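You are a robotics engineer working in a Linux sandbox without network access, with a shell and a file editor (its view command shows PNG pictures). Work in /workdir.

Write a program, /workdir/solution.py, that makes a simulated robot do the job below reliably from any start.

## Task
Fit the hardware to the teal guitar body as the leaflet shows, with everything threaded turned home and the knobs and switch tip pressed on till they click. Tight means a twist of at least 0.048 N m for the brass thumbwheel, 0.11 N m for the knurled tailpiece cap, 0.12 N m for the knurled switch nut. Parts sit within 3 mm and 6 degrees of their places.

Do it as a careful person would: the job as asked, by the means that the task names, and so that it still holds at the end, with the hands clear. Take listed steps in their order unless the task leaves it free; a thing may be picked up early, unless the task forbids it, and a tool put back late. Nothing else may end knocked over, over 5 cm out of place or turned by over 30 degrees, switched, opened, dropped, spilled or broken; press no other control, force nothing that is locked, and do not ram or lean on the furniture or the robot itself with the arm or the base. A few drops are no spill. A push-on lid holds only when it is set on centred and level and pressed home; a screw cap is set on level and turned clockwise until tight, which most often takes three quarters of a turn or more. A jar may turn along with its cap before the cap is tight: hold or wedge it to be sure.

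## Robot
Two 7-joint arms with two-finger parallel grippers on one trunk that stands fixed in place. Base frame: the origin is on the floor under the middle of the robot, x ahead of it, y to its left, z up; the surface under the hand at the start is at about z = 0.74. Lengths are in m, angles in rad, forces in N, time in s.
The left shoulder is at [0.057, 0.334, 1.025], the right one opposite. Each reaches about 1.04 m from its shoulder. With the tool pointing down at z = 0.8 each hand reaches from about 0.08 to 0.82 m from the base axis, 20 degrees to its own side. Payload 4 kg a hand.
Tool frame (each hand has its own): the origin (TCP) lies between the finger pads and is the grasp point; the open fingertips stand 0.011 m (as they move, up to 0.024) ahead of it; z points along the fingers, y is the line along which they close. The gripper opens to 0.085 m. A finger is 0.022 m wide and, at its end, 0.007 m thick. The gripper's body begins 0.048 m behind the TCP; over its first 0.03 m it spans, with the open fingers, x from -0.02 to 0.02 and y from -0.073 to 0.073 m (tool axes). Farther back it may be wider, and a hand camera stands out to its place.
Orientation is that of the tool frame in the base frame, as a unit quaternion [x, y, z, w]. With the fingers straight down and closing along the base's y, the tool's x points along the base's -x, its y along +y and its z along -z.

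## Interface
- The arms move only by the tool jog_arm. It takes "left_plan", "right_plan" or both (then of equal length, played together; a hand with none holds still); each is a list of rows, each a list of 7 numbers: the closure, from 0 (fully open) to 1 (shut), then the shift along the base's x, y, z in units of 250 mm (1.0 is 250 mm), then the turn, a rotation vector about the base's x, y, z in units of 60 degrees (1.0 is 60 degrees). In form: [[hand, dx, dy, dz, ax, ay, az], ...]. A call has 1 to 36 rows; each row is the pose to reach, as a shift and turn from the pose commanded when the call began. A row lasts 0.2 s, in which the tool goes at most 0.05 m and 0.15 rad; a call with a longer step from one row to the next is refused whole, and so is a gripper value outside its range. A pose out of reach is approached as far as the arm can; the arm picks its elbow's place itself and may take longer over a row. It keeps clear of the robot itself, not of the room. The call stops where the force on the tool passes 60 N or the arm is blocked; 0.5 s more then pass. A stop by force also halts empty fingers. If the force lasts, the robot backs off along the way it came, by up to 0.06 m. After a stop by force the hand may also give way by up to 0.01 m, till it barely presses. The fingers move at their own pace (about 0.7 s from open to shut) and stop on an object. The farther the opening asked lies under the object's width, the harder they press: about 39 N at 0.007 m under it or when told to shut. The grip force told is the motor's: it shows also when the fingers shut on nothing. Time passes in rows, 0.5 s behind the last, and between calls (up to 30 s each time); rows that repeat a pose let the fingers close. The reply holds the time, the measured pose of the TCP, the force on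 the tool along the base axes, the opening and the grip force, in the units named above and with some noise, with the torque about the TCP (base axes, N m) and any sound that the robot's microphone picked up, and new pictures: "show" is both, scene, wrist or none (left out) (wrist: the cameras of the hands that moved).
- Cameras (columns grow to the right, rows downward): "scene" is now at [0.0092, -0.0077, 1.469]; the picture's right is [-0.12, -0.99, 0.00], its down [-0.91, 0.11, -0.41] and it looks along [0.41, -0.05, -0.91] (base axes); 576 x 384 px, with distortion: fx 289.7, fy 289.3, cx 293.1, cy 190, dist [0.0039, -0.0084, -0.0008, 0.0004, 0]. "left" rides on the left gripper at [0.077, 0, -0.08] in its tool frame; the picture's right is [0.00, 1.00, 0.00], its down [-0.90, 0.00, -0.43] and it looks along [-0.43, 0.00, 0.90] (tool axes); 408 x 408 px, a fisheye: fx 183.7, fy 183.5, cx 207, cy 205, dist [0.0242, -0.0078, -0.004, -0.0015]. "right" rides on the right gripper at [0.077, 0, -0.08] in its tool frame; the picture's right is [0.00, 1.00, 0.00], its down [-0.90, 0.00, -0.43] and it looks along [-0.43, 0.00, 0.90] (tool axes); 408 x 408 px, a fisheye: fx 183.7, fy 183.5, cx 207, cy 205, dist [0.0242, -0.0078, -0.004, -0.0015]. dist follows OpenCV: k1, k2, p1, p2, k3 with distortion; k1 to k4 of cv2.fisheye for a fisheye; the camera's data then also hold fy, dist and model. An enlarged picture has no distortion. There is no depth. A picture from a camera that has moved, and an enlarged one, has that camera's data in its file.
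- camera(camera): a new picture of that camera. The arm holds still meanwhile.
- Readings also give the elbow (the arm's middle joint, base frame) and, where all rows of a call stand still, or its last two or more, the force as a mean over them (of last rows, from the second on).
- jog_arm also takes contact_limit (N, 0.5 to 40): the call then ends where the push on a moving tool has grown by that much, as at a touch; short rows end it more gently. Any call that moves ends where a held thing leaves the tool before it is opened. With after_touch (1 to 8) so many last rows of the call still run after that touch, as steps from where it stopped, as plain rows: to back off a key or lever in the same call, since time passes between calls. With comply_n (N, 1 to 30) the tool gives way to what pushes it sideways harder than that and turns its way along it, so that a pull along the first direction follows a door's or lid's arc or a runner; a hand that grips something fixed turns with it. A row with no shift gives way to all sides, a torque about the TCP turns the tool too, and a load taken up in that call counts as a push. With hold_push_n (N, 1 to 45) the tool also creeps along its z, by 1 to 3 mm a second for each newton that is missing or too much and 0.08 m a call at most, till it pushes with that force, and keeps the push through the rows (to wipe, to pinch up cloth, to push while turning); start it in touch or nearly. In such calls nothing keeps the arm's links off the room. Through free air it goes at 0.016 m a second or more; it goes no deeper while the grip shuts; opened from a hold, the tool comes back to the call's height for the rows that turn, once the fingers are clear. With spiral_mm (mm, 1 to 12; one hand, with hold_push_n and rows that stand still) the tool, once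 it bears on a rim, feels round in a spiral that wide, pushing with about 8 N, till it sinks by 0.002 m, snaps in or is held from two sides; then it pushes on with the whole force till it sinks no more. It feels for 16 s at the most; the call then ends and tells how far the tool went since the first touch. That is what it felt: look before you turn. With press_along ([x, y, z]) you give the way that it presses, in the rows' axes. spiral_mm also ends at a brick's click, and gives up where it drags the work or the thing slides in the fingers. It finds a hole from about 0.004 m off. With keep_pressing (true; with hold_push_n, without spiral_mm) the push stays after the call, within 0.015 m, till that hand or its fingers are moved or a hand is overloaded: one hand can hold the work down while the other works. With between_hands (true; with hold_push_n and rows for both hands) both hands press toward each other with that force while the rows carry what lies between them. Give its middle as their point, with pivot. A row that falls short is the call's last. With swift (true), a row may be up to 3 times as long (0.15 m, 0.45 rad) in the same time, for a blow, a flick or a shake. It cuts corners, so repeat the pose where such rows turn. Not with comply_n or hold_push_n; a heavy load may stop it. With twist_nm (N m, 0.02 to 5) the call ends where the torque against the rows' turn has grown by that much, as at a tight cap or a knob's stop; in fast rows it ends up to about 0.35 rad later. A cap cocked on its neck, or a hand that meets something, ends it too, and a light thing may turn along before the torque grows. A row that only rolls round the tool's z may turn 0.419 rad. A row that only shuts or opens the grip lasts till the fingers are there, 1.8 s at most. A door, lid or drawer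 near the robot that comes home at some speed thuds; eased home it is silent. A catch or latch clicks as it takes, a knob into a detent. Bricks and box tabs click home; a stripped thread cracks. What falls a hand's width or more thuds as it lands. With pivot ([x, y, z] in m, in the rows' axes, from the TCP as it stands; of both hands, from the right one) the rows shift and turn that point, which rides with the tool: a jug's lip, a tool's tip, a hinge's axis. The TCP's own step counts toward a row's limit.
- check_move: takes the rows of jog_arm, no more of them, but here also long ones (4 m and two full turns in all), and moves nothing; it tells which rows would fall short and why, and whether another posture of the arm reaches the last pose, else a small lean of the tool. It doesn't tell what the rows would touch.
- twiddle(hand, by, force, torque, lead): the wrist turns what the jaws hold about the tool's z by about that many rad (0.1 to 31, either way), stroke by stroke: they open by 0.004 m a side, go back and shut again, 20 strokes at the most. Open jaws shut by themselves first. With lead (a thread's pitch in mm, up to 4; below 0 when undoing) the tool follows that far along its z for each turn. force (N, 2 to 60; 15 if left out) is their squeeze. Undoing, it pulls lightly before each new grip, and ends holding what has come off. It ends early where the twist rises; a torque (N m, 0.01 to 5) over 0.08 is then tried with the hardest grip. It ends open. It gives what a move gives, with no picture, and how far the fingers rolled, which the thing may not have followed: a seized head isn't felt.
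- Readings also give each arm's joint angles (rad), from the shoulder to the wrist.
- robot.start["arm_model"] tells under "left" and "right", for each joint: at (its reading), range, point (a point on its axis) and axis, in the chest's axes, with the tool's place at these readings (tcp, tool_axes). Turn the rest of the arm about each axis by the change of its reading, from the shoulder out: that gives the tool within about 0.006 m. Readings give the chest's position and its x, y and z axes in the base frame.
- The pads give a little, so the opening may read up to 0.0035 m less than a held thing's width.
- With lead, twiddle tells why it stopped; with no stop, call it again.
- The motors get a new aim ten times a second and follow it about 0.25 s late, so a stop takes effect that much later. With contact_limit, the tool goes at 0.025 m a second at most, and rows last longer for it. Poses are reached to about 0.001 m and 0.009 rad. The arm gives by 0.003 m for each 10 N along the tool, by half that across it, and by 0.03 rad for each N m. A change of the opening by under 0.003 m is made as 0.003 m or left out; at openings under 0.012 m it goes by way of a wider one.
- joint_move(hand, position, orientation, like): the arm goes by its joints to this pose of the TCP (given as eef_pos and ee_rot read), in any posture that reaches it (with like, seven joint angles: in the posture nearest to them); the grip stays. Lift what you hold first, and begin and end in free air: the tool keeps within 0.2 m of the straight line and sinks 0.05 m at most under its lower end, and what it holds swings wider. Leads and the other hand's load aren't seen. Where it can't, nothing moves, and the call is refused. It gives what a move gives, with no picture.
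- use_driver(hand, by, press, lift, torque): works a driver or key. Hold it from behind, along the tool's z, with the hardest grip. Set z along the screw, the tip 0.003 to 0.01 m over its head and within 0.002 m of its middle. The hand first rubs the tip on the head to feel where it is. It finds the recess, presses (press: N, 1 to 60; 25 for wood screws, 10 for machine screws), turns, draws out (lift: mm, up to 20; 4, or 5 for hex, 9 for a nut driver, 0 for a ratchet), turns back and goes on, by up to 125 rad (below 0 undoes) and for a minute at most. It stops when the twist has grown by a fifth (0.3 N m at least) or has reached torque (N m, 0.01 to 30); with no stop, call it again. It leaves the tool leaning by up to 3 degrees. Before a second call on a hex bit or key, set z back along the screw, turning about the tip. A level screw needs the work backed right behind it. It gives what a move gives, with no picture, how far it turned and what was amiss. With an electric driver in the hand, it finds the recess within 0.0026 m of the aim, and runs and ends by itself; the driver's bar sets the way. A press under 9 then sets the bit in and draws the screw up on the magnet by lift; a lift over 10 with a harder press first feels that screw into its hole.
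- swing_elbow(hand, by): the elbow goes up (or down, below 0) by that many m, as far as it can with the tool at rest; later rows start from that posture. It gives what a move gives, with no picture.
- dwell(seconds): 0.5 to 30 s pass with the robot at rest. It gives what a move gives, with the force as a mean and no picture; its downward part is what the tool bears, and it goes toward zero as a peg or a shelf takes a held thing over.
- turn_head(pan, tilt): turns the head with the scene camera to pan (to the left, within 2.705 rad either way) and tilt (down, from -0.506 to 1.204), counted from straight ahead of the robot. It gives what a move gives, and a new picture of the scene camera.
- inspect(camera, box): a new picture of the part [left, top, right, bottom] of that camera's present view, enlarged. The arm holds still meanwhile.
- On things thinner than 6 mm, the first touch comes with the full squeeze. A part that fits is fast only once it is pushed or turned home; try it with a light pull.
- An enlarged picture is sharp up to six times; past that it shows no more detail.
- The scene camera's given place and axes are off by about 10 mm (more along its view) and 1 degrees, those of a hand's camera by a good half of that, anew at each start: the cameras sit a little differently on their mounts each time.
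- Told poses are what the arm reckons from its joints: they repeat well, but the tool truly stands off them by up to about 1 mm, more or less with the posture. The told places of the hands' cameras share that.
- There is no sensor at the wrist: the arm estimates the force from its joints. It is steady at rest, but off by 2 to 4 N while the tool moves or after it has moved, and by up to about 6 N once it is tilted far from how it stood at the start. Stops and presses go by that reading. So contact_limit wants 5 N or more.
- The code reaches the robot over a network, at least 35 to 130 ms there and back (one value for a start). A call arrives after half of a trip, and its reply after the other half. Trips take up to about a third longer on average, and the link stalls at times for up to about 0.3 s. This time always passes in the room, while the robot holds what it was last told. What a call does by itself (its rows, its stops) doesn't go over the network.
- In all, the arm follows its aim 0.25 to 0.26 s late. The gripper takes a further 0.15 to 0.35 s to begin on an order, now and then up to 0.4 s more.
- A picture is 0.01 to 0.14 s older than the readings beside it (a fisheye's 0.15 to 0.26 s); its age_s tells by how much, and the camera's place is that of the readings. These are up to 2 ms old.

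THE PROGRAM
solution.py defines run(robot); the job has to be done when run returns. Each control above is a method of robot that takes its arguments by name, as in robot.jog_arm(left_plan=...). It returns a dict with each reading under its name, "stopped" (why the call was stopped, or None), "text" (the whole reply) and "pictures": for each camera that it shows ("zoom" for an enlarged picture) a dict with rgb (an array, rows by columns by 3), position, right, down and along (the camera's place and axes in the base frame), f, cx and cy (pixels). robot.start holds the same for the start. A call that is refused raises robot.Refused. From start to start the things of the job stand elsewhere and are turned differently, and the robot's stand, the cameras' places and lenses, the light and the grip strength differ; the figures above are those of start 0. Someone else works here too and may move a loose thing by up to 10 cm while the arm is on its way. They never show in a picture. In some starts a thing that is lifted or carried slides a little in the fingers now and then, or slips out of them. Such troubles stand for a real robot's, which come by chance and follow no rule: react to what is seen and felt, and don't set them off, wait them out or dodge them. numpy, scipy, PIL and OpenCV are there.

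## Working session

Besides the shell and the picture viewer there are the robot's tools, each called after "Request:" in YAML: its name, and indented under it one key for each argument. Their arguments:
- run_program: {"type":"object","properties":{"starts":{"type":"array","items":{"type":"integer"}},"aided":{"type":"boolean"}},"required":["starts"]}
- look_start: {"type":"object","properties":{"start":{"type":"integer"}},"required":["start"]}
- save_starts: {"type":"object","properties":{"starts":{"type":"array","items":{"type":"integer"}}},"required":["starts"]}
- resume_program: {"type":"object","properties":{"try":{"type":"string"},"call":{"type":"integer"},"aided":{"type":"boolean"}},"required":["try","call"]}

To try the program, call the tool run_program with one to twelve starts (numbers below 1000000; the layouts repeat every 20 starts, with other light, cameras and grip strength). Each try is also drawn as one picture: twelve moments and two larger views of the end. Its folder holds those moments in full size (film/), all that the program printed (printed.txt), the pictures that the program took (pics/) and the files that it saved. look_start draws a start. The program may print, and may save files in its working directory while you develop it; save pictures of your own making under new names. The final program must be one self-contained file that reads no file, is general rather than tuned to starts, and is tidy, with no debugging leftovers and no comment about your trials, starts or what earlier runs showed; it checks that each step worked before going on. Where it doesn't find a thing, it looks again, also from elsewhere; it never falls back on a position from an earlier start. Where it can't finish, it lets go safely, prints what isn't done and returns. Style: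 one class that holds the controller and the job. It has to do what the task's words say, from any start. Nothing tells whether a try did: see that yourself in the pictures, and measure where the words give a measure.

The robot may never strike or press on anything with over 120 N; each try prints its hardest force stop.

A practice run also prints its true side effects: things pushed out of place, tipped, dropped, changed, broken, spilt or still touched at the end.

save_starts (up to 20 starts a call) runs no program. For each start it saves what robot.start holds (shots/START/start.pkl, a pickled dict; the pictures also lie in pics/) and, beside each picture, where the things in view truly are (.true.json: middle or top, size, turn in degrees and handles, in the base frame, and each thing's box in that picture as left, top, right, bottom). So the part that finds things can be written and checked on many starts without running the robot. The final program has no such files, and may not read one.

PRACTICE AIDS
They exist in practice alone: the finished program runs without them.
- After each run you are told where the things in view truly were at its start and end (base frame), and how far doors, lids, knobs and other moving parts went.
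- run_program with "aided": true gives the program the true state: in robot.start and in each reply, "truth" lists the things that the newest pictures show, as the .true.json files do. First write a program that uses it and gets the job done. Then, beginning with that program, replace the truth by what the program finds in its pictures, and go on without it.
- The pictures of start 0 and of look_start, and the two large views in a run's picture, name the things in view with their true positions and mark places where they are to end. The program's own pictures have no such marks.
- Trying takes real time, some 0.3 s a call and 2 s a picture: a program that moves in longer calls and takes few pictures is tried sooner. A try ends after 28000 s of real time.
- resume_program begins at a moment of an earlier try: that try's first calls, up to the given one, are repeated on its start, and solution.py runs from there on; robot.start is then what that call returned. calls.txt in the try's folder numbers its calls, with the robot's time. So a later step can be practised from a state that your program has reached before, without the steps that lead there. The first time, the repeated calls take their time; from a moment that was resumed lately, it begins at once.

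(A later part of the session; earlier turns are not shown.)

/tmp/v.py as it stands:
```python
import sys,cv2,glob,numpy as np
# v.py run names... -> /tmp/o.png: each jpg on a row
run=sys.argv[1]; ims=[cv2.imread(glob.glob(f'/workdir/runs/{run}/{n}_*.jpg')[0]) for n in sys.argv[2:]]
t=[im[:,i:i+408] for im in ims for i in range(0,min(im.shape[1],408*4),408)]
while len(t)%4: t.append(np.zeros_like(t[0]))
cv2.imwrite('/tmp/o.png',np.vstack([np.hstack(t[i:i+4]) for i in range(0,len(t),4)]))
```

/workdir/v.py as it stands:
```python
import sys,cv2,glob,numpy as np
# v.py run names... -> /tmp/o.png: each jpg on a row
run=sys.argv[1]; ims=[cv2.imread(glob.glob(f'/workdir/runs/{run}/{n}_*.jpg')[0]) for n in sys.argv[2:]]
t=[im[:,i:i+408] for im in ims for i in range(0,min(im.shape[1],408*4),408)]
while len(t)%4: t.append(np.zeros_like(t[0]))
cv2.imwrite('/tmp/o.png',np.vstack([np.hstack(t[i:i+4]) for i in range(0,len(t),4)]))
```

```bash
cd /workdir; cat src/job.py src/end.py devtail.py
```

```text
    # ------------------------------------------------------------ setting in place

    def place_of(self, seat):
        """A seat's pose on the bench. A ring goes round its pickup wherever in the cavity that sits."""
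        place = self.body @ seat.pose
        if seat.kind is RING:
            for under in self.seats:
                if under.part and under.kind in (BLACK, SILVER) and (under.pose[:2, 3] == seat.pose[:2, 3]).all():
                    turn = wrap(heading((inverse(place) @ under.part.pose)[:3, 0]), math.pi)
                    place = placed(place @ spin(z=turn), (*middle_of(under.kind, under.part.pose)[:2], place[2, 3]))
        return place

    def laid_on(self, seat):
        """Where a part comes to rest when it is only laid on its seat."""
        return shift(z=seat.rest - seat.pose[2, 3]) @ self.place_of(seat)

    def plan_entry(self, hand, seat, in_hand, span, angles=None):
        """The tool's pose when it lets a part go on its seat, turned to leave the hand most room."""
        skin, laid, options = gripper_skin(span), self.laid_on(seat), []
        for angle in angles or np.arange(0, 2 * math.pi, math.pi / 12 if seat.kind.round else math.pi):
            tool = laid @ spin(z=angle) @ inverse(in_hand)
            above = max(self.body[2, 3] + 0.5 - apply(tool, skin)[:, 2].min(), 0)
            if above < max(seat.entry - seat.rest - 2, 0.5) and tool[2, 2] < -0.85:
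                options.append(Record(tool=shift(z=above) @ tool, widths=(span + 8, span), angle=angle,
                                      foot=seat.rest + above, cost=0))
        return self.choose(hand, options)

    def sight_seat(self, views, seat, search, carried=()):
        """Brings the body's pose, and that of a pickup in the seat, up to date. Tells whether the views bear it out."""
        spot = seat.pose[:3, 3]
        body, fit = self.fit_body(views, spot, 60, search, carried)
        self.note("target", apply(body, spot) - apply(self.body, spot), math.degrees(turn_of(body @ inverse(self.body))[2]), "fit", fit)
        self.show("target", views[-2:], [(BODY, body)])
        latest = borne_out([sight(views[-1], BODY, body, others=[*carried, *self.fitted()])], {"thing": body})
        if fit < 0.4 or (len(latest) >= 15 and latest.mean() < 0.25):
            return False
        self.move_body(body)
        for under in self.seats:
            if seat.kind is RING and under.part and under.kind in (BLACK, SILVER) and (under.pose[:2, 3] == spot[:2]).all():
                under.part.pose, fit = fit_part(under.kind, under.part.pose, views, LEVEL, others=[(BODY, body), *carried])
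                self.note("pickup", twist_of(inverse(self.body @ under.pose) @ under.part.pose), fit)
        return True

    def mouth_of(self, seat):
        """The corners of the space through which a part goes onto its seat."""
        a, b = seat.kind.half
        return apply(self.body @ shift(*seat.pose[:2, 3]), list(itertools.product((-a, a), (-b, b), (0, seat.entry))))

    def view_seat(self, hand, seat, part):
        """Close views of a seat from the hand, still empty, turned as it will bring the part."""
        grasp, entry = self.plan_grasp(hand, part), None
        if grasp and grasp.direct:
            entry = self.plan_entry(hand, seat, inverse(grasp.tool) @ part.pose, grasp.widths[1])
        self.open_to(hand, FULL_OPEN)
        for attempt in range(2):
            if attempt:
                self.refind_body(hand)
            mouth = self.mouth_of(seat)
            views = self.views_round(hand, mouth, split_yaw(entry.tool)[0] if entry else easy_yaw(hand, mouth[0]), 10)
            if self.sight_seat(views, seat, 5):
                return views
        raise Setback(f"the place for the {seat.kind.name} wasn't made out")

    def line_up(self, hand, seat, views):
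        """Brings the held part over its seat, with both in one picture. Gives the plan for lowering it."""
        part, kind = self.held[hand], seat.kind
        top = max([seat.entry] + [s.z[-1] for s in FITTINGS if norm(s.at - seat.pose[:2, 3]) < 3])
        for _ in range(4):
            entry = self.plan_entry(hand, seat, part.in_hand, part.span)
            if entry is None:
                break
            self.carry(hand, shift(z=top + 9 - entry.foot) @ entry.tool)
            view = self.look(hand, np.vstack([self.mouth_of(seat), outline_of(kind, self.tool(hand) @ part.in_hand)]), 8)
            if self.fit_held(hand, view) < 2.5:
                if not self.sight_seat(views + [view], seat, 0, [(kind.solids, view.tool @ part.in_hand)]):
                    raise Setback("the body has moved")
                entry = self.plan_entry(hand, seat, part.in_hand, part.span, [entry.angle])
                if entry:
                    return entry
        raise Setback(f"the {kind.name} can't go on as it is held")

    def circle(self, hand, radius):
        """Rubs the held part round on what it stands on, so that it can slip in."""
        centre = self.aim[hand]
        rows = [shift(radius * min(i / 3, 1) * math.cos(i * 0.7), radius * min(i / 3, 1) * math.sin(i * 0.7), -3) @ centre for i in range(12)]
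        self.jog(hand, rows + [shift(z=-3) @ centre, shift(z=-1) @ centre])

    def push_on(self, hand):
        """Pushes the held part down till it clicks or resists too much, then eases off. Tells whether it clicked."""
        start, clicks = self.aim[hand], self.clicks
        for depth in (15, 4, 4):
            stopped = self.jog(hand, [shift(z=-z) @ self.aim[hand] for z in np.linspace(0, depth, depth // 2 + 1)])
            self.note("pushed", self.tool(hand)[2, 3] - start[2, 3], self.state[hand + "_ft_force"], self.clicks - clicks)
            if stopped or self.clicks > clicks or self.state[hand + "_ft_force"][2] > 26:
                break
        self.jog(hand, [placed(start, (*start[:2, 3], self.tool(hand)[2, 3]))])
        return self.clicks > clicks

    def insert(self, hand, seat, entry):
        """Lowers the held part onto its seat, feeling round for the way in where it catches, and lets it go."""
        part, kind, clicks = self.held[hand], seat.kind, self.clicks
        self.move(hand, shift(z=seat.entry + 3 - entry.foot) @ entry.tool, pace=0.15)
        self.note("over entry", twist_of(inverse(entry.tool) @ self.tool(hand)) * [1, 1, 1, 57, 57, 57], "yaw", split_yaw(entry.tool)[0])
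        shallow, threaded = seat.entry - entry.foot < 2, bool(seat.twist and kind.flips)
        for radius in (0, 1.2, 2.0, 2.8, 3.6):
            if radius:
                self.circle(hand, radius)
            self.feel(hand, placed(self.aim[hand], (*self.aim[hand][:2, 3], entry.tool[2, 3] - 2 - 2.5 * threaded)), 1.8, 1)
            foot = entry.foot + self.tool(hand)[2, 3] - entry.tool[2, 3]
            self.note("lowered", radius, "foot", foot, "wanted", entry.foot, self.tool(hand)[:2, 3] - entry.tool[:2, 3], self.state[hand + "_ft_force"], self.width(hand))
            entered = foot < (entry.foot + 1.5 if shallow else seat.entry - 1.3)
            if entered and (radius or (foot < entry.foot + 1.8 and not shallow)):
                entered = kind is not TIP or self.push_on(hand)
                if entered:
                    break
        if not entered or not self.holding(hand):
            raise Setback(f"the {kind.name} didn't go on")
        if threaded and foot < seat.rest - 2.4:
            part.in_hand, part.sided = righted(kind, part.in_hand), True
            raise Setback(f"the {kind.name} slides over its thread and must be turned over")
        self.let_go(hand)
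        self.lay(seat, part, entry.angle)
        seat.felt = seat.pressed and self.clicks > clicks
        seat.fast |= seat.felt

    def lay(self, seat, part, angle=0.0):
        """Takes a part to lie on its seat."""
        part.pose, part.sided = self.laid_on(seat) @ spin(z=angle), False
        seat.part, seat.fast, seat.felt = part, seat.rest == seat.pose[2, 3], False

    def unseat(self, seat, why):
        """Takes a part to be loose again."""
        seat.part.misses += 1
        seat.part = None
        raise Setback(f"the {seat.kind.name} {why}")

    # ------------------------------------------------------------ making fast

    def screw(self, hand, seat):
        """Turns a threaded part down in long light strokes, then tightens it till the wrist feels the twist."""
        part, span = seat.part, seat.kind.span
        spot = (*part.pose[:2, 3], self.body[2, 3] + seat.tips + tip_reach(span))
        centre = upright(spot, easy_yaw(hand, spot))
        self.open_to(hand, span + 8)
        self.travel(hand, self.raised(hand, centre, 3, 2))
        centre = centre @ spin(z=-SIDE[hand] * self.state[hand + "_joint angles"][6])
        self.move(hand, placed(centre, self.aim[hand][:3, 3]))
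        if self.feel(hand, centre, 4) > 2:
            raise Setback(f"the fingers didn't get round the {seat.kind.name}")
        loose, light = self.closure[hand], 1 - (span - 3.5) / FULL_OPEN
        rolls = [(a, 0, loose) for a in 0.385 * np.arange(1, 8)] + [(2.695, 0, light), (2.695, -1, light)]
        rolls += [(a, -1, light) for a in 0.385 * np.arange(6, -8, -1)] + [(-2.695, -1, loose), (-2.695, 0, loose)]
        rolls += [(a, 0, loose) for a in 0.385 * np.arange(-6, 1)]
        for _ in range(5 if part.pose[2, 3] > self.body[2, 3] + seat.pose[2, 3] + 1.5 else 0):
            start = self.aim[hand]
            stopped = self.jog(hand, [start @ shift(z=-down) @ spin(z=-a) for a, down, _ in rolls], [grip for *_, grip in rolls])
            self.note("strokes", stopped, self.tool(hand)[:3, 3] - centre[:3, 3], self.state[hand + "_joint angles"][6], self.state[hand + "_ft_force"])
            if stopped:
                raise Setback(f"turning the {seat.kind.name} was stopped: {stopped}")
        part.pose = placed(part.pose, (*part.pose[:2, 3], self.body[2, 3] + seat.pose[2, 3]))
        stops = []
        while len(stops) < 6 and stops[-2:] != [True, True]:
            stops.append("twist" in (self.act("twiddle", hand=hand, by=8.0, force=15, torque=seat.twist, lead=0.3) or ""))
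            self.aim[hand] = self.tool(hand)
            self.note("twiddled", self.tool(hand)[:3, 3] - centre[:3, 3], self.width(hand))
            self.open_to(hand, span + 9)
            if self.tool(hand)[2, 3] > centre[2, 3] + 0.8 or not stops[-1]:
                self.move(hand, placed(self.aim[hand], centre[:3, 3]))
        self.back_off(hand, 35)
        if not any(stops):
            part.sided = seat.kind.flips
            part.pose = part.last_pose = upended(seat.kind, part.pose) if part.sided else part.pose
            self.unseat(seat, "turns without getting tight")
        if stops[-2:] != [True, True]:
            raise Setback(f"the {seat.kind.name} didn't come tight")
        seat.felt = True

    def press(self, hand, seat):
        """Pushes a knob or the tip on with the shut fingertips till it clicks."""
        part = seat.part
        spot = (*part.pose[:2, 3], self.body[2, 3] + seat.pose[2, 3] + seat.kind.height + tip_reach(0))
        home = upright(spot, split_yaw(self.aim[hand])[0])
        self.travel(hand, self.raised(hand, home, 6, 12))
        self.grip(hand, 0)
        clicks = self.clicks
        short = self.feel(hand, shift(z=-3.2) @ home, 2, 1)
        self.note("touched top", self.tool(hand)[2, 3] - home[2, 3], short)
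        if short < 0.8:
            self.lose(part)
            self.unseat(seat, "has come off")
        for depth in (11, 4, 4, 4, 4, 4):
            stopped = self.jog(hand, [shift(z=-min(2.5 * i, depth)) @ self.aim[hand] for i in range(1, depth // 2 + 2)])
            self.note("pressed", self.tool(hand)[2, 3] - home[2, 3], self.state[hand + "_ft_force"], self.clicks - clicks, stopped)
            if stopped or self.clicks > clicks or self.state[hand + "_ft_force"][2] > 40:
                break
        sunk = self.tool(hand)[2, 3] < home[2, 3] - 0.3
        self.back_off(hand, 55)
        self.open_to(hand, 40)
        seat.felt = self.clicks > clicks
        if not seat.felt and not sunk:
            raise Setback(f"the {seat.kind.name} didn't click")

    def misplacement(self, kind, T, place):
        """How far off a place a part is, as a share of what is allowed."""
        off = inverse(place) @ righted(kind, T)
        turned = 0 if kind.round else wrap(heading(off[:3, 0]), math.pi)
        return max(norm(middle_of(kind, off) - UP * kind.height / 2) / 3, math.degrees(math.hypot(tilt_of(off), turned)) / 6)

    def check(self, hand, seat):
        """Looks whether a part sits in its place. One that doesn't counts as loose again."""
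        part, kind = seat.part, seat.kind
        place = seat.pose if seat.fast else shift(*seat.pose[:2, 3], seat.rest)
        part.pose = placed(part.pose, (*part.pose[:2, 3], self.body[2, 3] + place[2, 3]))
        outline, yaw = outline_of(kind, part.pose), split_yaw(self.aim[hand])[0]
        self.open_to(hand, max(kind.span + 14, 40))
        self.station(hand, middle_of(kind, part.pose) + apply(spin(z=yaw), (45, 0, 160)), yaw)
        views = [self.look(hand, outline, 12)]
        others = [(WOOD, self.body)] + self.fitted(seat)
        pose, fit = fit_part(kind, part.pose, views, LEVEL, others=others)
        fit -= 0.6 * off_colour(kind, colour_of(kind, pose, views)) * (kind is PAD)
        self.note("checked", twist_of(inverse(self.body @ place) @ pose)[:3], self.misplacement(kind, pose, self.body @ place), "fit", fit, "colour", off_colour(kind, colour_of(kind, pose, views)))
        self.show("check", views, [(kind.solids, pose)])
        if fit < 0.72 or self.misplacement(kind, pose, self.body @ place) > 0.6:
            views += self.views_round(hand, outline, yaw, 25)
            body, body_fit = self.fit_body(views, seat.pose[:3, 3], 80, 4)
            if body_fit > 0.5:
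                self.move_body(body)
            pose, fit = settle(kind, part.pose, views, [self.body[2, 3] + place[2, 3]], others)
            fit -= 0.6 * off_colour(kind, colour_of(kind, pose, views)) * (kind is PAD)
            self.note("checked again", twist_of(inverse(self.body @ place) @ pose) * [1, 1, 1, 57, 57, 57], self.misplacement(kind, pose, self.body @ place), "fit", fit, body_fit)
            self.show("recheck", views, [(kind.solids, pose)])
        if seat.felt:
            return
        if fit < (0.42 if kind is PAD else 0.55):
            self.lose(part)
            self.unseat(seat, "isn't in its place")
        part.pose = pose
        if self.misplacement(kind, pose, self.body @ place) > 0.9:
            self.unseat(seat, "doesn't sit right")

    # ------------------------------------------------------------ the job

    def recover(self, hand):
        """Brings a hand out of a setback: clear of the work, with nothing between its fingers."""
        self.rest(1.5)
        part = self.held[hand]
        if part and not self.holding(hand):
            part.last_pose, part.sided, self.held[hand] = self.tool(hand) @ part.in_hand, False, None
            self.dropped = part
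        if self.held[hand] is None:
            self.grip(hand, max(self.width(hand) + 6, part.span + 4 if part else 0))
        if self.headroom([apply(self.tool(hand), self.bulk(hand))], [10]).min() < 12 or part:
            self.back_off(hand)
        if self.held[hand]:
            self.unwind(hand)
            self.set_down(hand)

    def next_part(self, hand, kind):
        """A loose part of that kind: first one that has gone astray, else the easiest to take."""
        loose = [p for p in self.loose() if p.kind is kind]
        astray = [p for p in loose if p.last_pose is not None]
        known = [p for p in loose if p.pose is not None]
        part = min(astray or known or loose, key=lambda p: p.misses + (0 if p.pose is None else tilt_of(p.pose)))
        if part.pose is None:
            self.search(hand, part)
        return part

    def fit(self, hand, seat):
        """Takes a seat as far on toward done as it goes."""
        part, self.dropped = self.dropped, None
        if part and part.kind is seat.kind and part.last_pose is not None and norm((part.last_pose - self.place_of(seat))[:2, 3]) < 15:
            self.lay(seat, part)
            self.check(hand, seat)
        if seat.part is None:
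            part = self.next_part(hand, seat.kind)
            views = self.view_seat(hand, seat, part) if tilt_of(part.pose) < 0.8 else None
            if not self.pick(hand, part) or views is None:
                return self.set_down(hand)
            self.insert(hand, seat, self.line_up(hand, seat, views))
        if not seat.fast:
            (self.press if seat.pressed else self.screw)(hand, seat)
            seat.fast = True
        self.check(hand, seat)
        seat.done = True

    def persist(self, hand, step, done, attempts):
        """Repeats a step till it is done, recovering from each setback."""
        shaken = False
        for _ in range(attempts):
            try:
                if shaken:
                    self.recover(hand)
                shaken = False
                self.take_turn(hand)
                step()
            except (Setback, ValueError, cv2.error) as setback:
                print(f"Setback: {setback}.")
                self.note("SETBACK", setback, "" if isinstance(setback, Setback) else traceback.format_exc())
                shaken = True
            if not shaken and done():
                return True
        return False

    def get_ready(self, hand):
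        if hand == HANDS[0]:
            self.find_body(hand)
        self.find_mount(hand)
        self.calibrate(hand)
        if not self.fixtures:
            self.station(hand, (*(self.body[:2, 3] + (40, 0)), self.table + 380), lean=-0.8)
            self.fixtures += find_leaflet(self.look(hand), self.body, self.table)
        self.take_stock(hand)

    def work(self):
        for hand in HANDS:
            if not self.persist(hand, lambda: self.get_ready(hand), lambda: True, 3):
                return
        for seat in self.seats:
            hand = seat.kind.hand
            self.note("=====", seat.kind.name, self.seats.index(seat))
            if not self.persist(hand, lambda: self.fit(hand, seat), lambda: seat.done, 40):
                self.persist(hand, lambda: self.recover(hand), lambda: True, 2)
                return

    def finish(self):
        """Takes both hands clear and tells what is left undone."""
        for hand in sorted(self.working):
            self.persist(hand, lambda: self.park(hand), lambda: True, 3)
        undone = [seat.kind.name for seat in self.seats if not seat.done]
        print("Not done: " + ", ".join(undone) + "." if undone else "All parts are fitted.")


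def run(robot):
    job = GuitarJob(robot)
    job.work()
    job.finish()


import pickle, time, traceback
np.set_printoptions(precision=2, suppress=True, linewidth=220)
LOG = open('log.txt', 'w'); T0 = time.time(); SHOWN = []; CALLS = [0]
def pack(v): return {k: (vars(x) if k == 'lens' else x) for k, x in vars(v).items() if k not in ('image', 'field')}
def _note(self, *words):
    text = ' '.join(f'{w:.2f}' if isinstance(w, float) else f'{w[0]:.2f} {w[1]}' if isinstance(w, tuple) and len(w) == 2 and isinstance(w[1], np.ndarray) else str(w) for w in words)
    print(f"[{self.state['time']:.0f}s {time.time() - T0:.0f}r #{CALLS[0]}]", text, file=LOG, flush=True)
def _show(self, tag, views, items):
    ims = []
    for v in views:
        im = np.ascontiguousarray(cv2.resize(v.rgb[:, :, ::-1], (408, 408)))
        for sol, T in items:
            for u in project(v.lens, apply(inverse(v.camera) @ T, sight(v, sol, T, step=2.0).points)) * 408 / np.array(v.lens.size):
                if abs(u).max() < 1e4: cv2.circle(im, (int(u[0] * 8), int(u[1] * 8)), 4, (255, 0, 255), -1, cv2.LINE_AA, 3)
        ims.append(im)
    name = f"{len(SHOWN):03d}_{tag}"; SHOWN.append(name)
    cv2.imwrite(name + '.jpg', np.hstack(ims), [1, 88])
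    pickle.dump(dict(views=[{**pack(v), 'rgb': cv2.imencode('.jpg', v.rgb, [1, 97, cv2.IMWRITE_JPEG_SAMPLING_FACTOR, cv2.IMWRITE_JPEG_SAMPLING_FACTOR_444])[1]} for v in views], poses=[T for _, T in items], job=snapshot(self)), open(name + '.pkl', 'wb'))
    self.note('  ->', name)
def snapshot(j):
    P = {id(p): i for i, p in enumerate(j.parts)}
    return dict(mount=j.mount, correction=j.correction, bias=j.bias, aim=j.aim, closure=j.closure, table=j.table, body=j.body, boards=j.boards, fixtures=j.fixtures, working=j.working, nudged=j.nudged,
        held={h: P.get(id(p)) for h, p in j.held.items()}, parts=[{k: v for k, v in vars(p).items() if k != 'kind'} for p in j.parts],
        dropped=P.get(id(j.dropped)), seats=[(P.get(id(s.part)), s.fast, s.done) for s in j.seats], calls=CALLS[0], time=j.state['time'], mirages=[(k.name, s) for k, s in j.mirages])
def restore(j, d):
    for k in ('correction', 'bias', 'aim', 'closure', 'table', 'body', 'boards', 'fixtures', 'working', 'nudged'): setattr(j, k, d[k])
    j.mount = d.get('mount', j.mount)
    for p, v in zip(j.parts, d['parts']): vars(p).update(v)
    j.held = {h: None if i is None else j.parts[i] for h, i in d['held'].items()}
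    for s, (i, fast, done) in zip(j.seats, d['seats']): s.part, s.fast, s.done = None if i is None else j.parts[i], fast, done
    return j
def _reply(self, name):
    lines = [l for l in self.state['text'].split('chest axes')[-1].split('\n')[1:] if l and 'so far' not in l and 'head pan' not in l and "force on the tool changed" not in l]
    if lines: self.note('   ', name, lines)
_call = GuitarJob.call
def _counted(self, name, **a):
    r = _call(self, name, **a); CALLS[0] += 1; return r
GuitarJob.note, GuitarJob.show, GuitarJob.note_reply, GuitarJob.call = _note, _show, _reply, _counted
```

```bash
cd /workdir; cat exp11.py; echo ------; cat seed.py; echo ------; cat offl.py; echo ------; cat lg.sh; echo -----; cat stats.py; ls runs | tail -20; nproc; free -g
```

```text
# (seat, [where to drop it instead of inserting])
PLANS={0:[(13,[('board',-100,60),('body',90,-30),('table',20,-230)])],
       1:[(13,[('table',-60,-200),('body',-70,-20),('board',20,80)])],
       3:[(0,[]),(1,[]),(2,[]),(3,[]),(4,[]),(5,[]),(13,[('body',66,-50),('body',0,-57),('body',0,-135)])],
       5:[(13,[('table',60,-185),('body',0,190),('body',100,100)])],
       6:[(13,[]),(14,[('flip',),('body',0,-135)]),(19,[('body',10,-125),('table',0,-175)])],
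       2:[(19,[]),(8,[]),(10,[]),(11,[])],
       7:[(12,[]),(8,[]),(10,[]),(11,[])],
       4:[(6,[('flip',)]),(10,[]),(11,[])],
       9:[(10,[]),(11,[]),(7,[('flip',)])],
       16:[(10,[]),(11,[]),(12,[('table',100,190)])],
       15:[(17,[]),(18,[]),(19,[('table',-80,-170),('body',60,60)])],
       12:[(13,[('table',-120,-240),('body',-110,-100),('board',-130,-30)])]}
DROPS=[]
_insert=GuitarJob.insert
def insert(j,hand,seat,entry):
    if not DROPS: return _insert(j,hand,seat,entry)
    d=DROPS.pop(0); p=j.held[hand]; j.note('INJECT',d)
    if d[0]=='flip':
        p.in_hand,p.sided=righted(p.kind,p.in_hand),True
        def tumble():
            if p.pose is None and j.held[hand] is None: j.search(hand,p)
            if j.held[hand] is None: j.pick(hand,p)
            j.set_down(hand); j.take_turn(hand); j.locate(p,j.views_round(hand,outline_of(p.kind,p.pose),0,14),9)
        j.note('FLIPPED',j.persist(hand,tumble,lambda:p.pose is not None and tilt_of(p.pose)<0.1,6)); p.sided=False
        raise Setback('injected flip')
    spot={'board':apply(j.boards[hand],(*d[1:],8)),'body':apply(j.body,(*d[1:],0)),'table':j.body[:3,3]+(*d[1:],-44)}[d[0]]
    goal=within_reach(hand,j.raised(hand,shift(*(spot-middle_of(p.kind,j.aim[hand]@p.in_hand)))@j.aim[hand],6,2),10)
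    j.carry(hand,goal); j.open_to(hand,p.span+8)
    j.robot.jog_arm(**{hand+'_plan':[[j.closure[hand],0,0,0,0,0,0]]})
    raise Setback('injected drop')
GuitarJob.insert=insert
def run(robot):
    j=seeded(robot); j.park('right'); j.park('left')
    for item,drops in PLANS[j.s]:
        seat=j.seats[item]; h=seat.kind.hand; DROPS[:]=drops
        j.note('=====',seat.kind.name,item,drops)
        ok=j.persist(h,lambda:j.fit(h,seat),lambda:seat.done,6+4*len(drops))
        print(seat.kind.name,ok)
        if not ok: j.persist(h,lambda:j.recover(h),lambda:True,1)
    for hand in sorted(j.working): j.park(hand)
------
# seed.py starts... -> /tmp/seed.py with calibration + found parts for dev experiments
import sys,pickle,glob,base64,zlib,numpy as np
out={}
for s in map(int,sys.argv[1:]):
    d=pickle.load(open(sorted(glob.glob(f'/workdir/runs/0[01]?_start{s}/survey.pkl'))[-1],'rb'))
    st=pickle.load(open(f'/workdir/shots/{s}/start.pkl','rb'))
    R=pickle.load(open(f'/workdir/found/{s}.pkl','rb'))
    out[s]=dict(key=list(st['left_eef_pos'])+list(st['right_eef_pos']),correction={h:v.tolist() for h,v in d['correction'].items()},body=d['body'].tolist(),table=float(d['body'][2,3]-44),
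        boards={h:R[h][0].tolist() for h in R},parts=[(p[0],p[1].round(5).tolist()) for h in R for p in R[h][1]])
open('/tmp/seed.py','w').write('SEED='+repr(out)+'''
def seeded(robot,s=None):
    j=GuitarJob(robot); key=np.r_[robot.start['left_eef_pos'],robot.start['right_eef_pos']]
    if s is None: s=min(SEED,key=lambda s:norm(key-SEED[s]['key']))
    d=SEED[s]; j.s=s; j.correction={h:np.array(v) for h,v in d['correction'].items()}; j.body=np.array(d['body']); j.table=d['table']
    j.boards={h:placed(np.array(b),(b[0][3],b[1][3],j.table)) for h,b in d['boards'].items()}
    def clean(T):
        T=np.array(T); u,_,vt=np.linalg.svd(T[:3,:3]); T[:3,:3]=u@vt; return T
    for n,T in d['parts']: next(p for p in j.parts if p.kind.name==n and p.pose is None).pose=clean(T)
    j.fixtures=[prism(j.body[:3,3]+np.array([(x,y,z+24-44) for x in (190+z*0.577,380) for y in (-220,220)]),5.0) for z in range(0,265,24)]
    return j
''')
------
import sys,pickle,glob,time,subprocess
subprocess.run("cd /workdir; cat src/core.py src/shapes.py src/fit.py $(for f in find motion see grasp job; do [ -f src/$f.py ] && echo src/$f.py; done) devtail.py > /tmp/lib_%d.py"%__import__('os').getpid(),shell=True)
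exec(compile(open('/tmp/lib_%d.py'%__import__('os').getpid()).read().replace("open('log.txt', 'w')","__import__('sys').stdout"),'/tmp/lib_%d.py'%__import__('os').getpid(),'exec'))
exec(open('/tmp/seed.py').read())
np.set_printoptions(precision=2,suppress=True,linewidth=170)
cv2.setNumThreads(1)
def unpack(d,corr=None):
    v=Record(**d); v.lens=Record(**v.lens)
    if v.rgb.ndim<3: v.rgb=cv2.imdecode(v.rgb,1)
    v.image,v.grain=prepare(v.rgb)
    if not hasattr(v,'body'): v.body=shift(z=-5000)
    if not hasattr(v,'stop'): v.stop=tuple(np.round(v.told[:3,3]/7))
    if corr is not None: v.camera=v.told@inverse(corr[v.hand])
    return v
def robot_of(s): return Record(start=pickle.load(open(f'/workdir/shots/{s%20}/start.pkl','rb')))
def job_of(s): return seeded(robot_of(s),s)
def load(s):
    d=pickle.load(open(sorted(glob.glob(f'/workdir/runs/0[01]?_start{s}/survey.pkl'))[-1],'rb'))
    return job_of(s),{k:[unpack(v,d['correction']) for v in x] for k,x in d['views'].items()}
def shown(run,name):
    d=pickle.load(open(sorted(glob.glob(f'/workdir/runs/{run}*/{name}*.pkl'))[0],'rb'))
    return restore(GuitarJob(robot_of(0)),d['job']),[unpack({'body':d['job']['body'],**v}) for v in d['views']],d['poses']
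def draw(v,items,scale=2,col=(255,0,255)):
    im=cv2.resize(v.rgb[:,:,::-1],None,fx=scale,fy=scale,interpolation=cv2.INTER_CUBIC)
    for sol,T in items:
        M=inverse(v.camera)@T; eye=inverse(M)[:3,3]
        P,_=all_edges(sol,eye,1.5); P=P[~hidden(sol,P,eye)]
        for u in project(v.lens,apply(M,P)):
            u=(u+0.5)*scale-0.5
            if abs(u).max()<1e4: cv2.circle(im,(int(u[0]*8),int(u[1]*8)),5,col,-1,cv2.LINE_AA,3)
    return im
def tile(ims,cols,out='/tmp/o.png'):
    H=max(i.shape[0] for i in ims); W=max(i.shape[1] for i in ims)
    ims=[cv2.copyMakeBorder(i,0,H-i.shape[0],0,W-i.shape[1],0) for i in ims]
    while len(ims)%cols: ims.append(np.zeros((H,W,3),np.uint8))
    cv2.imwrite(out,np.vstack([np.hstack(ims[i:i+cols]) for i in range(0,len(ims),cols)]))
def ortho(views,low,high,z,ppm=1.5,items=(),prisms=()):
    x,y=np.meshgrid(np.arange(high[0],low[0],-1/ppm),np.arange(high[1],low[1],-1/ppm),indexing='ij')
    G=np.dstack([x,y,np.full_like(x,z)]); out=np.zeros(x.shape+(3,),np.uint8)
    for v in sorted(views,key=lambda v:v.lens.fx):
        px=project(v.lens,apply(inverse(v.camera),G)); ok=in_frame(v.lens,px)
        out[ok]=sample(v.rgb,px)[ok][:,::-1]
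    eye=views[0].camera[:3,3]
    for name,sol,T in items:
        e=apply(inverse(T),eye); P,_=all_edges(sol,e,2.0); P=apply(T,P[~hidden(sol,P,e)])
        Q=eye+(P-eye)*((z-eye[2])/(P[:,2:]-eye[2]))
        U=np.c_[(high[1]-Q[:,1])*ppm,(high[0]-Q[:,0])*ppm]
        for u in U: cv2.circle(out,(int(u[0]*8),int(u[1]*8)),4,(255,0,255),-1,cv2.LINE_AA,3)
        if len(U): cv2.putText(out,name,(int(U[:,0].min()),int(U[:,1].min())-2),0,0.38,(0,0,160),1,cv2.LINE_AA)
    for o,top,_ in prisms: cv2.polylines(out,[np.int32(np.c_[(high[1]-o[:,1])*ppm,(high[0]-o[:,0])*ppm])],True,(0,200,0),1)
    return out
TRUTH=pickle.load(open('/workdir/truth.pkl','rb'))
RECT={'left':((-185,200),(315,510)),'right':((-185,-545),(315,-215))}
KINDS=[PAD,SILVER,BLACK,RING,WHEEL,BRIDGE,BAR,CAP,JACK,WASHER,NUT,AMBER,VOLUME,TIP]
------
#!/bin/bash
# lg.sh run start from to [maxlines]
cut -c1-230 runs/$1_start$2/log.txt | sed -n "/$3/,/$4/p" | sed -E 's/; the commanded pose.*//; s/ [0-9]+r #/ #/; s/\| slid.*\] / /; s/ +/ /g' | awk '/ -> /{printf " <%s>", $NF; next}{printf "\n%s", $0}' | head -${5:-60}; echo
-----
import sys,re,glob,collections,numpy as np
D=collections.defaultdict(lambda:collections.defaultdict(list))
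for f in sorted(glob.glob(f'/workdir/runs/{sys.argv[1]}_start*/log.txt')):
    k=None
    for l in open(f):
        if m:=re.search(r'===== (.*) (\d+)',l): k=m[1]
        if not k: continue
        for key,pat in dict(exam=r'examined.*fit ([-\d.]+)',hover=r'hover .*? fit ([-\d.]+)',held=r'in hand.*\] ([\d.]+) \|',target=r'target.*fit ([\d.]+)',chk=r'checked \[.*fit ([\d.]+)',mis=r'checked \[.*\] ([\d.]+) fit',
            foot=r'lowered 0 foot ([-\d.]+)',circ=r'lowered ([1-9][\d.]*) foot',top=r'touched top ([-\d.]+)',clickz=r'pressed ([-\d.]+) .*\] 1 ',roll=r'fingers rolled: ([\d.]+)').items():
            if m:=re.search(pat,l): D[k][key].append(float(m[1]))
for k,d in D.items():
    print(k+':','; '.join(f"{key} n{len(v)} {np.min(v):.2f}/{np.percentile(v,15):.2f}/{np.median(v):.2f}/{np.max(v):.2f}" for key,v in d.items() if key in sys.argv[2:] or len(sys.argv)==2))
028_start51
028_start52
028_start53
028_start54
028_start55
030_start13
030_start45
030_start8
032_start47
032_start56
032_start57
032_start58
032_start59
032_start60
032_start61
032_start62
032_start63
032_start64
032_start65
032_start66
2
               total        used        free      shared  buff/cache   available
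Mem:               3           0           3           0           0           3
Swap:              0           0           0
```

```bash
cd /workdir; grep -n -E "SETBACK|found|dragged|=====" runs/032_start65/log.txt | sed -n 20,140p | cut -c1-200
```

```text
25:[102s 334r #100] found switch tip [ 461.98 -378.65  756.03] tilt 0.00 fit 0.68 effort 0
27:[102s 338r #100] ===== foam pad 0
45:[160s 388r #131] ===== foam pad 1
61:[195s 425r #159] ===== black pickup 2
77:[240s 482r #187] ===== silver pickup 3
93:[280s 526r #215] ===== pickup ring 4
111:[321s 578r #243] ===== pickup ring 5
129:[361s 630r #271] ===== thumbwheel 6
154:[487s 746r #311] ===== thumbwheel 7
180:[610s 870r #351] ===== tailpiece 8
196:[649s 907r #379] ===== saddle bridge 9
206:[677s 939r #399] SETBACK the saddle bridge slipped out of the fingers 
208:[729s 1201r #429] found saddle bridge [575.78 136.   790.13] tilt 90.00 fit 0.63 effort 1
212:[763s 1226r #435] SETBACK the saddle bridge can't be slid 
215:[779s 1239r #443] SETBACK the saddle bridge isn't where it was expected 
216:[794s 1261r #454] found saddle bridge [575.71 136.25 790.39] tilt 90.00 fit 0.67 effort 1
220:[810s 1277r #460] SETBACK the saddle bridge isn't where it was expected 
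221:[824s 1308r #471] found saddle bridge [581.97 136.09 789.28] tilt 90.00 fit 0.63 effort 1
225:[844s 1328r #477] SETBACK the saddle bridge isn't where it was expected 
226:[858s 1353r #488] found saddle bridge [568.92 136.56 789.42] tilt 90.00 fit 0.62 effort 1
230:[880s 1371r #494] SETBACK the saddle bridge isn't where it was expected 
231:[895s 1394r #505] found saddle bridge [568.89 136.39 789.55] tilt 90.00 fit 0.62 effort 1
235:[914s 1411r #511] SETBACK the saddle bridge isn't where it was expected 
237:[969s 1556r #540] found saddle bridge [582.11 136.   789.  ] tilt 90.00 fit 0.63 effort 1
241:[994s 1576r #546] SETBACK the saddle bridge isn't where it was expected 
242:[1008s 1686r #557] found saddle bridge [561.67 136.65 789.93] tilt 90.00 fit 0.56 effort 2
246:[1044s 1715r #563] SETBACK the saddle bridge isn't where it was expected 
248:[1099s 1925r #592] found saddle bridge [590.89 134.64 789.55] tilt 90.00 fit 0.64 effort 1
252:[1128s 1945r #598] SETBACK the saddle bridge isn't where it was expected 
253:[1145s 2080r #609] found saddle bridge [561.87 136.75 789.66] tilt 90.00 fit 0.58 effort 2
257:[1181s 2100r #615] SETBACK the saddle bridge isn't where it was expected 
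263:[1339s 2627r #716] SETBACK the saddle bridge wasn't found 
264:[1369s 2662r #727] found saddle bridge [588.89 134.53 789.76] tilt 90.00 fit 0.50 effort 1
268:[1397s 2684r #733] SETBACK the saddle bridge can't be slid 
271:[1416s 2702r #741] SETBACK the saddle bridge can't be slid 
274:[1431s 2719r #749] SETBACK the saddle bridge can't be slid 
277:[1449s 2735r #757] SETBACK the saddle bridge isn't where it was expected 
279:[1506s 2979r #786] found saddle bridge [589.26 134.55 790.01] tilt 90.00 fit 0.55 effort 1
283:[1541s 3006r #792] SETBACK the saddle bridge isn't where it was expected 
285:[1594s 3190r #821] found saddle bridge [555.07 135.73 789.55] tilt 90.00 fit 0.48 effort 1
289:[1626s 3214r #827] SETBACK the saddle bridge isn't where it was expected 
292:[1720s 3767r #880] found saddle bridge [715.91 344.18 748.19] tilt 78.69 fit 0.55 effort 1
296:[1742s 3786r #886] SETBACK the saddle bridge isn't where it was expected 
297:[1757s 3806r #897] found saddle bridge [716.12 374.49 739.25] tilt 92.45 fit 0.61 effort 1
301:[1772s 3824r #903] SETBACK the saddle bridge isn't where it was expected 
302:[1786s 3851r #914] found saddle bridge [716.24 376.79 739.89] tilt 92.53 fit 0.59 effort 1
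306:[1817s 3893r #923] dragged [ 3.39 -7.24  0.  ] [-0.04  2.34 -1.2 ] [-1.3, 3.4, 4.7]
307:[1819s 3897r #924] SETBACK there was no room for the fingers at the saddle bridge 
310:[1830s 3915r #932] SETBACK the saddle bridge isn't where it was expected 
311:[1846s 3941r #943] found saddle bridge [717.21 357.8  740.22] tilt 92.87 fit 0.60 effort 1
318:[1875s 3971r #954] SETBACK the saddle bridge was missed 
319:[1889s 3997r #966] found saddle bridge [717.35 371.7  738.93] tilt 92.51 fit 0.61 effort 1
323:[1920s 4040r #975] dragged [-2.34  7.65  0.  ] [ 2.2  -1.93 -1.3 ] [1.8, -3.1, 3.3]
324:[1921s 4043r #976] SETBACK there was no room for the fingers at the saddle bridge 
327:[1932s 4061r #984] SETBACK the saddle bridge isn't where it was expected 
328:[1948s 4087r #995] found saddle bridge [716.87 359.14 739.72] tilt 92.01 fit 0.59 effort 1
332:[1980s 4129r #1004] dragged [-5.98 -5.31  0.  ] [ 2.17  0.98 -1.74] [1.5, 1.3, 2.5]
333:[1981s 4134r #1005] SETBACK there was no room for the fingers at the saddle bridge 
336:[2007s 4173r #1016] dragged [ 1.23 -7.9   0.  ] [ 0.13  2.38 -1.68] [-2.2, 4.1, 5.0]
337:[2008s 4176r #1017] SETBACK there was no room for the fingers at the saddle bridge 
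340:[2019s 4195r #1025] SETBACK the saddle bridge isn't where it was expected 
341:[2036s 4228r #1036] found saddle bridge [716.31 339.97 738.73] tilt 92.52 fit 0.59 effort 1
345:[2072s 4270r #1045] dragged [6.67 4.41 0.  ] [-0.34 -0.96 -1.31] [-3.7, -0.6, 7.6]
346:[2073s 4274r #1046] SETBACK there was no room for the fingers at the saddle bridge 
349:[2095s 4304r #1057] dragged [-0.11  8.    0.  ] [ 1.65 -1.91 -1.56] [1.2, -2.2, 3.1]
350:[2097s 4307r #1058] SETBACK there was no room for the fingers at the saddle bridge 
353:[2106s 4322r #1066] SETBACK the saddle bridge isn't where it was expected 
354:[2121s 4345r #1077] found saddle bridge [718.35 362.2  738.36] tilt 92.36 fit 0.59 effort 1
358:[2138s 4368r #1083] SETBACK the saddle bridge isn't where it was expected 
359:[2152s 4391r #1094] found saddle bridge [718.27 388.32 739.04] tilt 92.94 fit 0.58 effort 1
363:[2180s 4424r #1103] dragged [-1.02 -7.93  0.  ] [ 1.    1.75 -2.17] [-0.8, 4.0, 5.3]
364:[2181s 4427r #1104] SETBACK there was no room for the fingers at the saddle bridge 
367:[2193s 4442r #1112] SETBACK the saddle bridge isn't where it was expected 
368:[2206s 4463r #1123] found saddle bridge [718.31 357.26 739.73] tilt 92.25 fit 0.60 effort 1
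372:[2222s 4484r #1129] SETBACK the saddle bridge isn't where it was expected 
373:[2237s 4508r #1140] found saddle bridge [718.26 384.58 740.04] tilt 92.58 fit 0.61 effort 1
377:[2263s 4537r #1149] dragged [2.13 7.71 0.  ] [ 0.94 -2.02 -0.77] [-2.7, -3.7, 7.0]
378:[2264s 4540r #1150] SETBACK there was no room for the fingers at the saddle bridge 
381:[2275s 4553r #1158] SETBACK the saddle bridge isn't where it was expected 
382:[2288s 4578r #1169] found saddle bridge [718.9  385.69 739.48] tilt 92.95 fit 0.61 effort 1
386:[2307s 4599r #1175] SETBACK the saddle bridge isn't where it was expected 
387:[2322s 4625r #1186] found saddle bridge [719.05 385.85 739.14] tilt 92.50 fit 0.63 effort 1
391:[2340s 4642r #1192] SETBACK the saddle bridge isn't where it was expected 
392:[2353s 4662r #1203] found saddle bridge [718.95 345.33 741.03] tilt 92.78 fit 0.57 effort 1
396:[2370s 4681r #1209] SETBACK the saddle bridge isn't where it was expected 
```

```bash
cd /workdir; sed -n 204,222p runs/032_start65/log.txt | cut -c1-220; python3 v.py 032_start65 060 062 2>&1 | tail -2; ls runs/032_start65 | sed -n 118,132p
```

```text
[672s 934r #397] gripped 13.90 22.80 short 0.07 [-0.09 -0.17 -0.07 -0.09  0.19 -0.19]
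[677s 939r #399]     jog_arm ['stopped in row 17 (left hand): the held thing left the tool; the commanded pose is now the measured one']
[677s 939r #399] SETBACK the saddle bridge slipped out of the fingers 
[690s 1144r #411]   -> 060_search
[729s 1201r #429] found saddle bridge [575.78 136.   790.13] tilt 90.00 fit 0.63 effort 1
[729s 1201r #429]   -> 061_search
[763s 1223r #435] examined saddle bridge [575.88 135.72 789.07] [ 0.11 -0.29 -1.06] tilt 95.25 fit 0.65 colour 0.00
[763s 1223r #435]   -> 062_examine
[763s 1226r #435] SETBACK the saddle bridge can't be slid 
[779s 1239r #443] examined saddle bridge [575.48 135.3  790.96] [-0.4  -0.42  1.89] tilt 90.00 fit 0.56 colour 0.00
[779s 1239r #443]   -> 063_examine
[779s 1239r #443] SETBACK the saddle bridge isn't where it was expected 
[794s 1261r #454] found saddle bridge [575.71 136.25 790.39] tilt 90.00 fit 0.67 effort 1
[794s 1261r #454]   -> 064_search
[810s 1277r #460] examined saddle bridge [575.78 136.02 789.45] [ 0.07 -0.23 -0.94] tilt 90.00 fit 0.59 colour 0.00
[810s 1277r #460]   -> 065_examine
[810s 1277r #460] SETBACK the saddle bridge isn't where it was expected 
[824s 1308r #471] found saddle bridge [581.97 136.09 789.28] tilt 90.00 fit 0.63 effort 1
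[824s 1308r #471]   -> 066_search
058_examine.pkl
059_hover.jpg
059_hover.pkl
060_search.jpg
060_search.pkl
061_search.jpg
061_search.pkl
062_examine.jpg
062_examine.pkl
063_examine.jpg
063_examine.pkl
064_search.jpg
064_search.pkl
065_examine.jpg
065_examine.pkl
```

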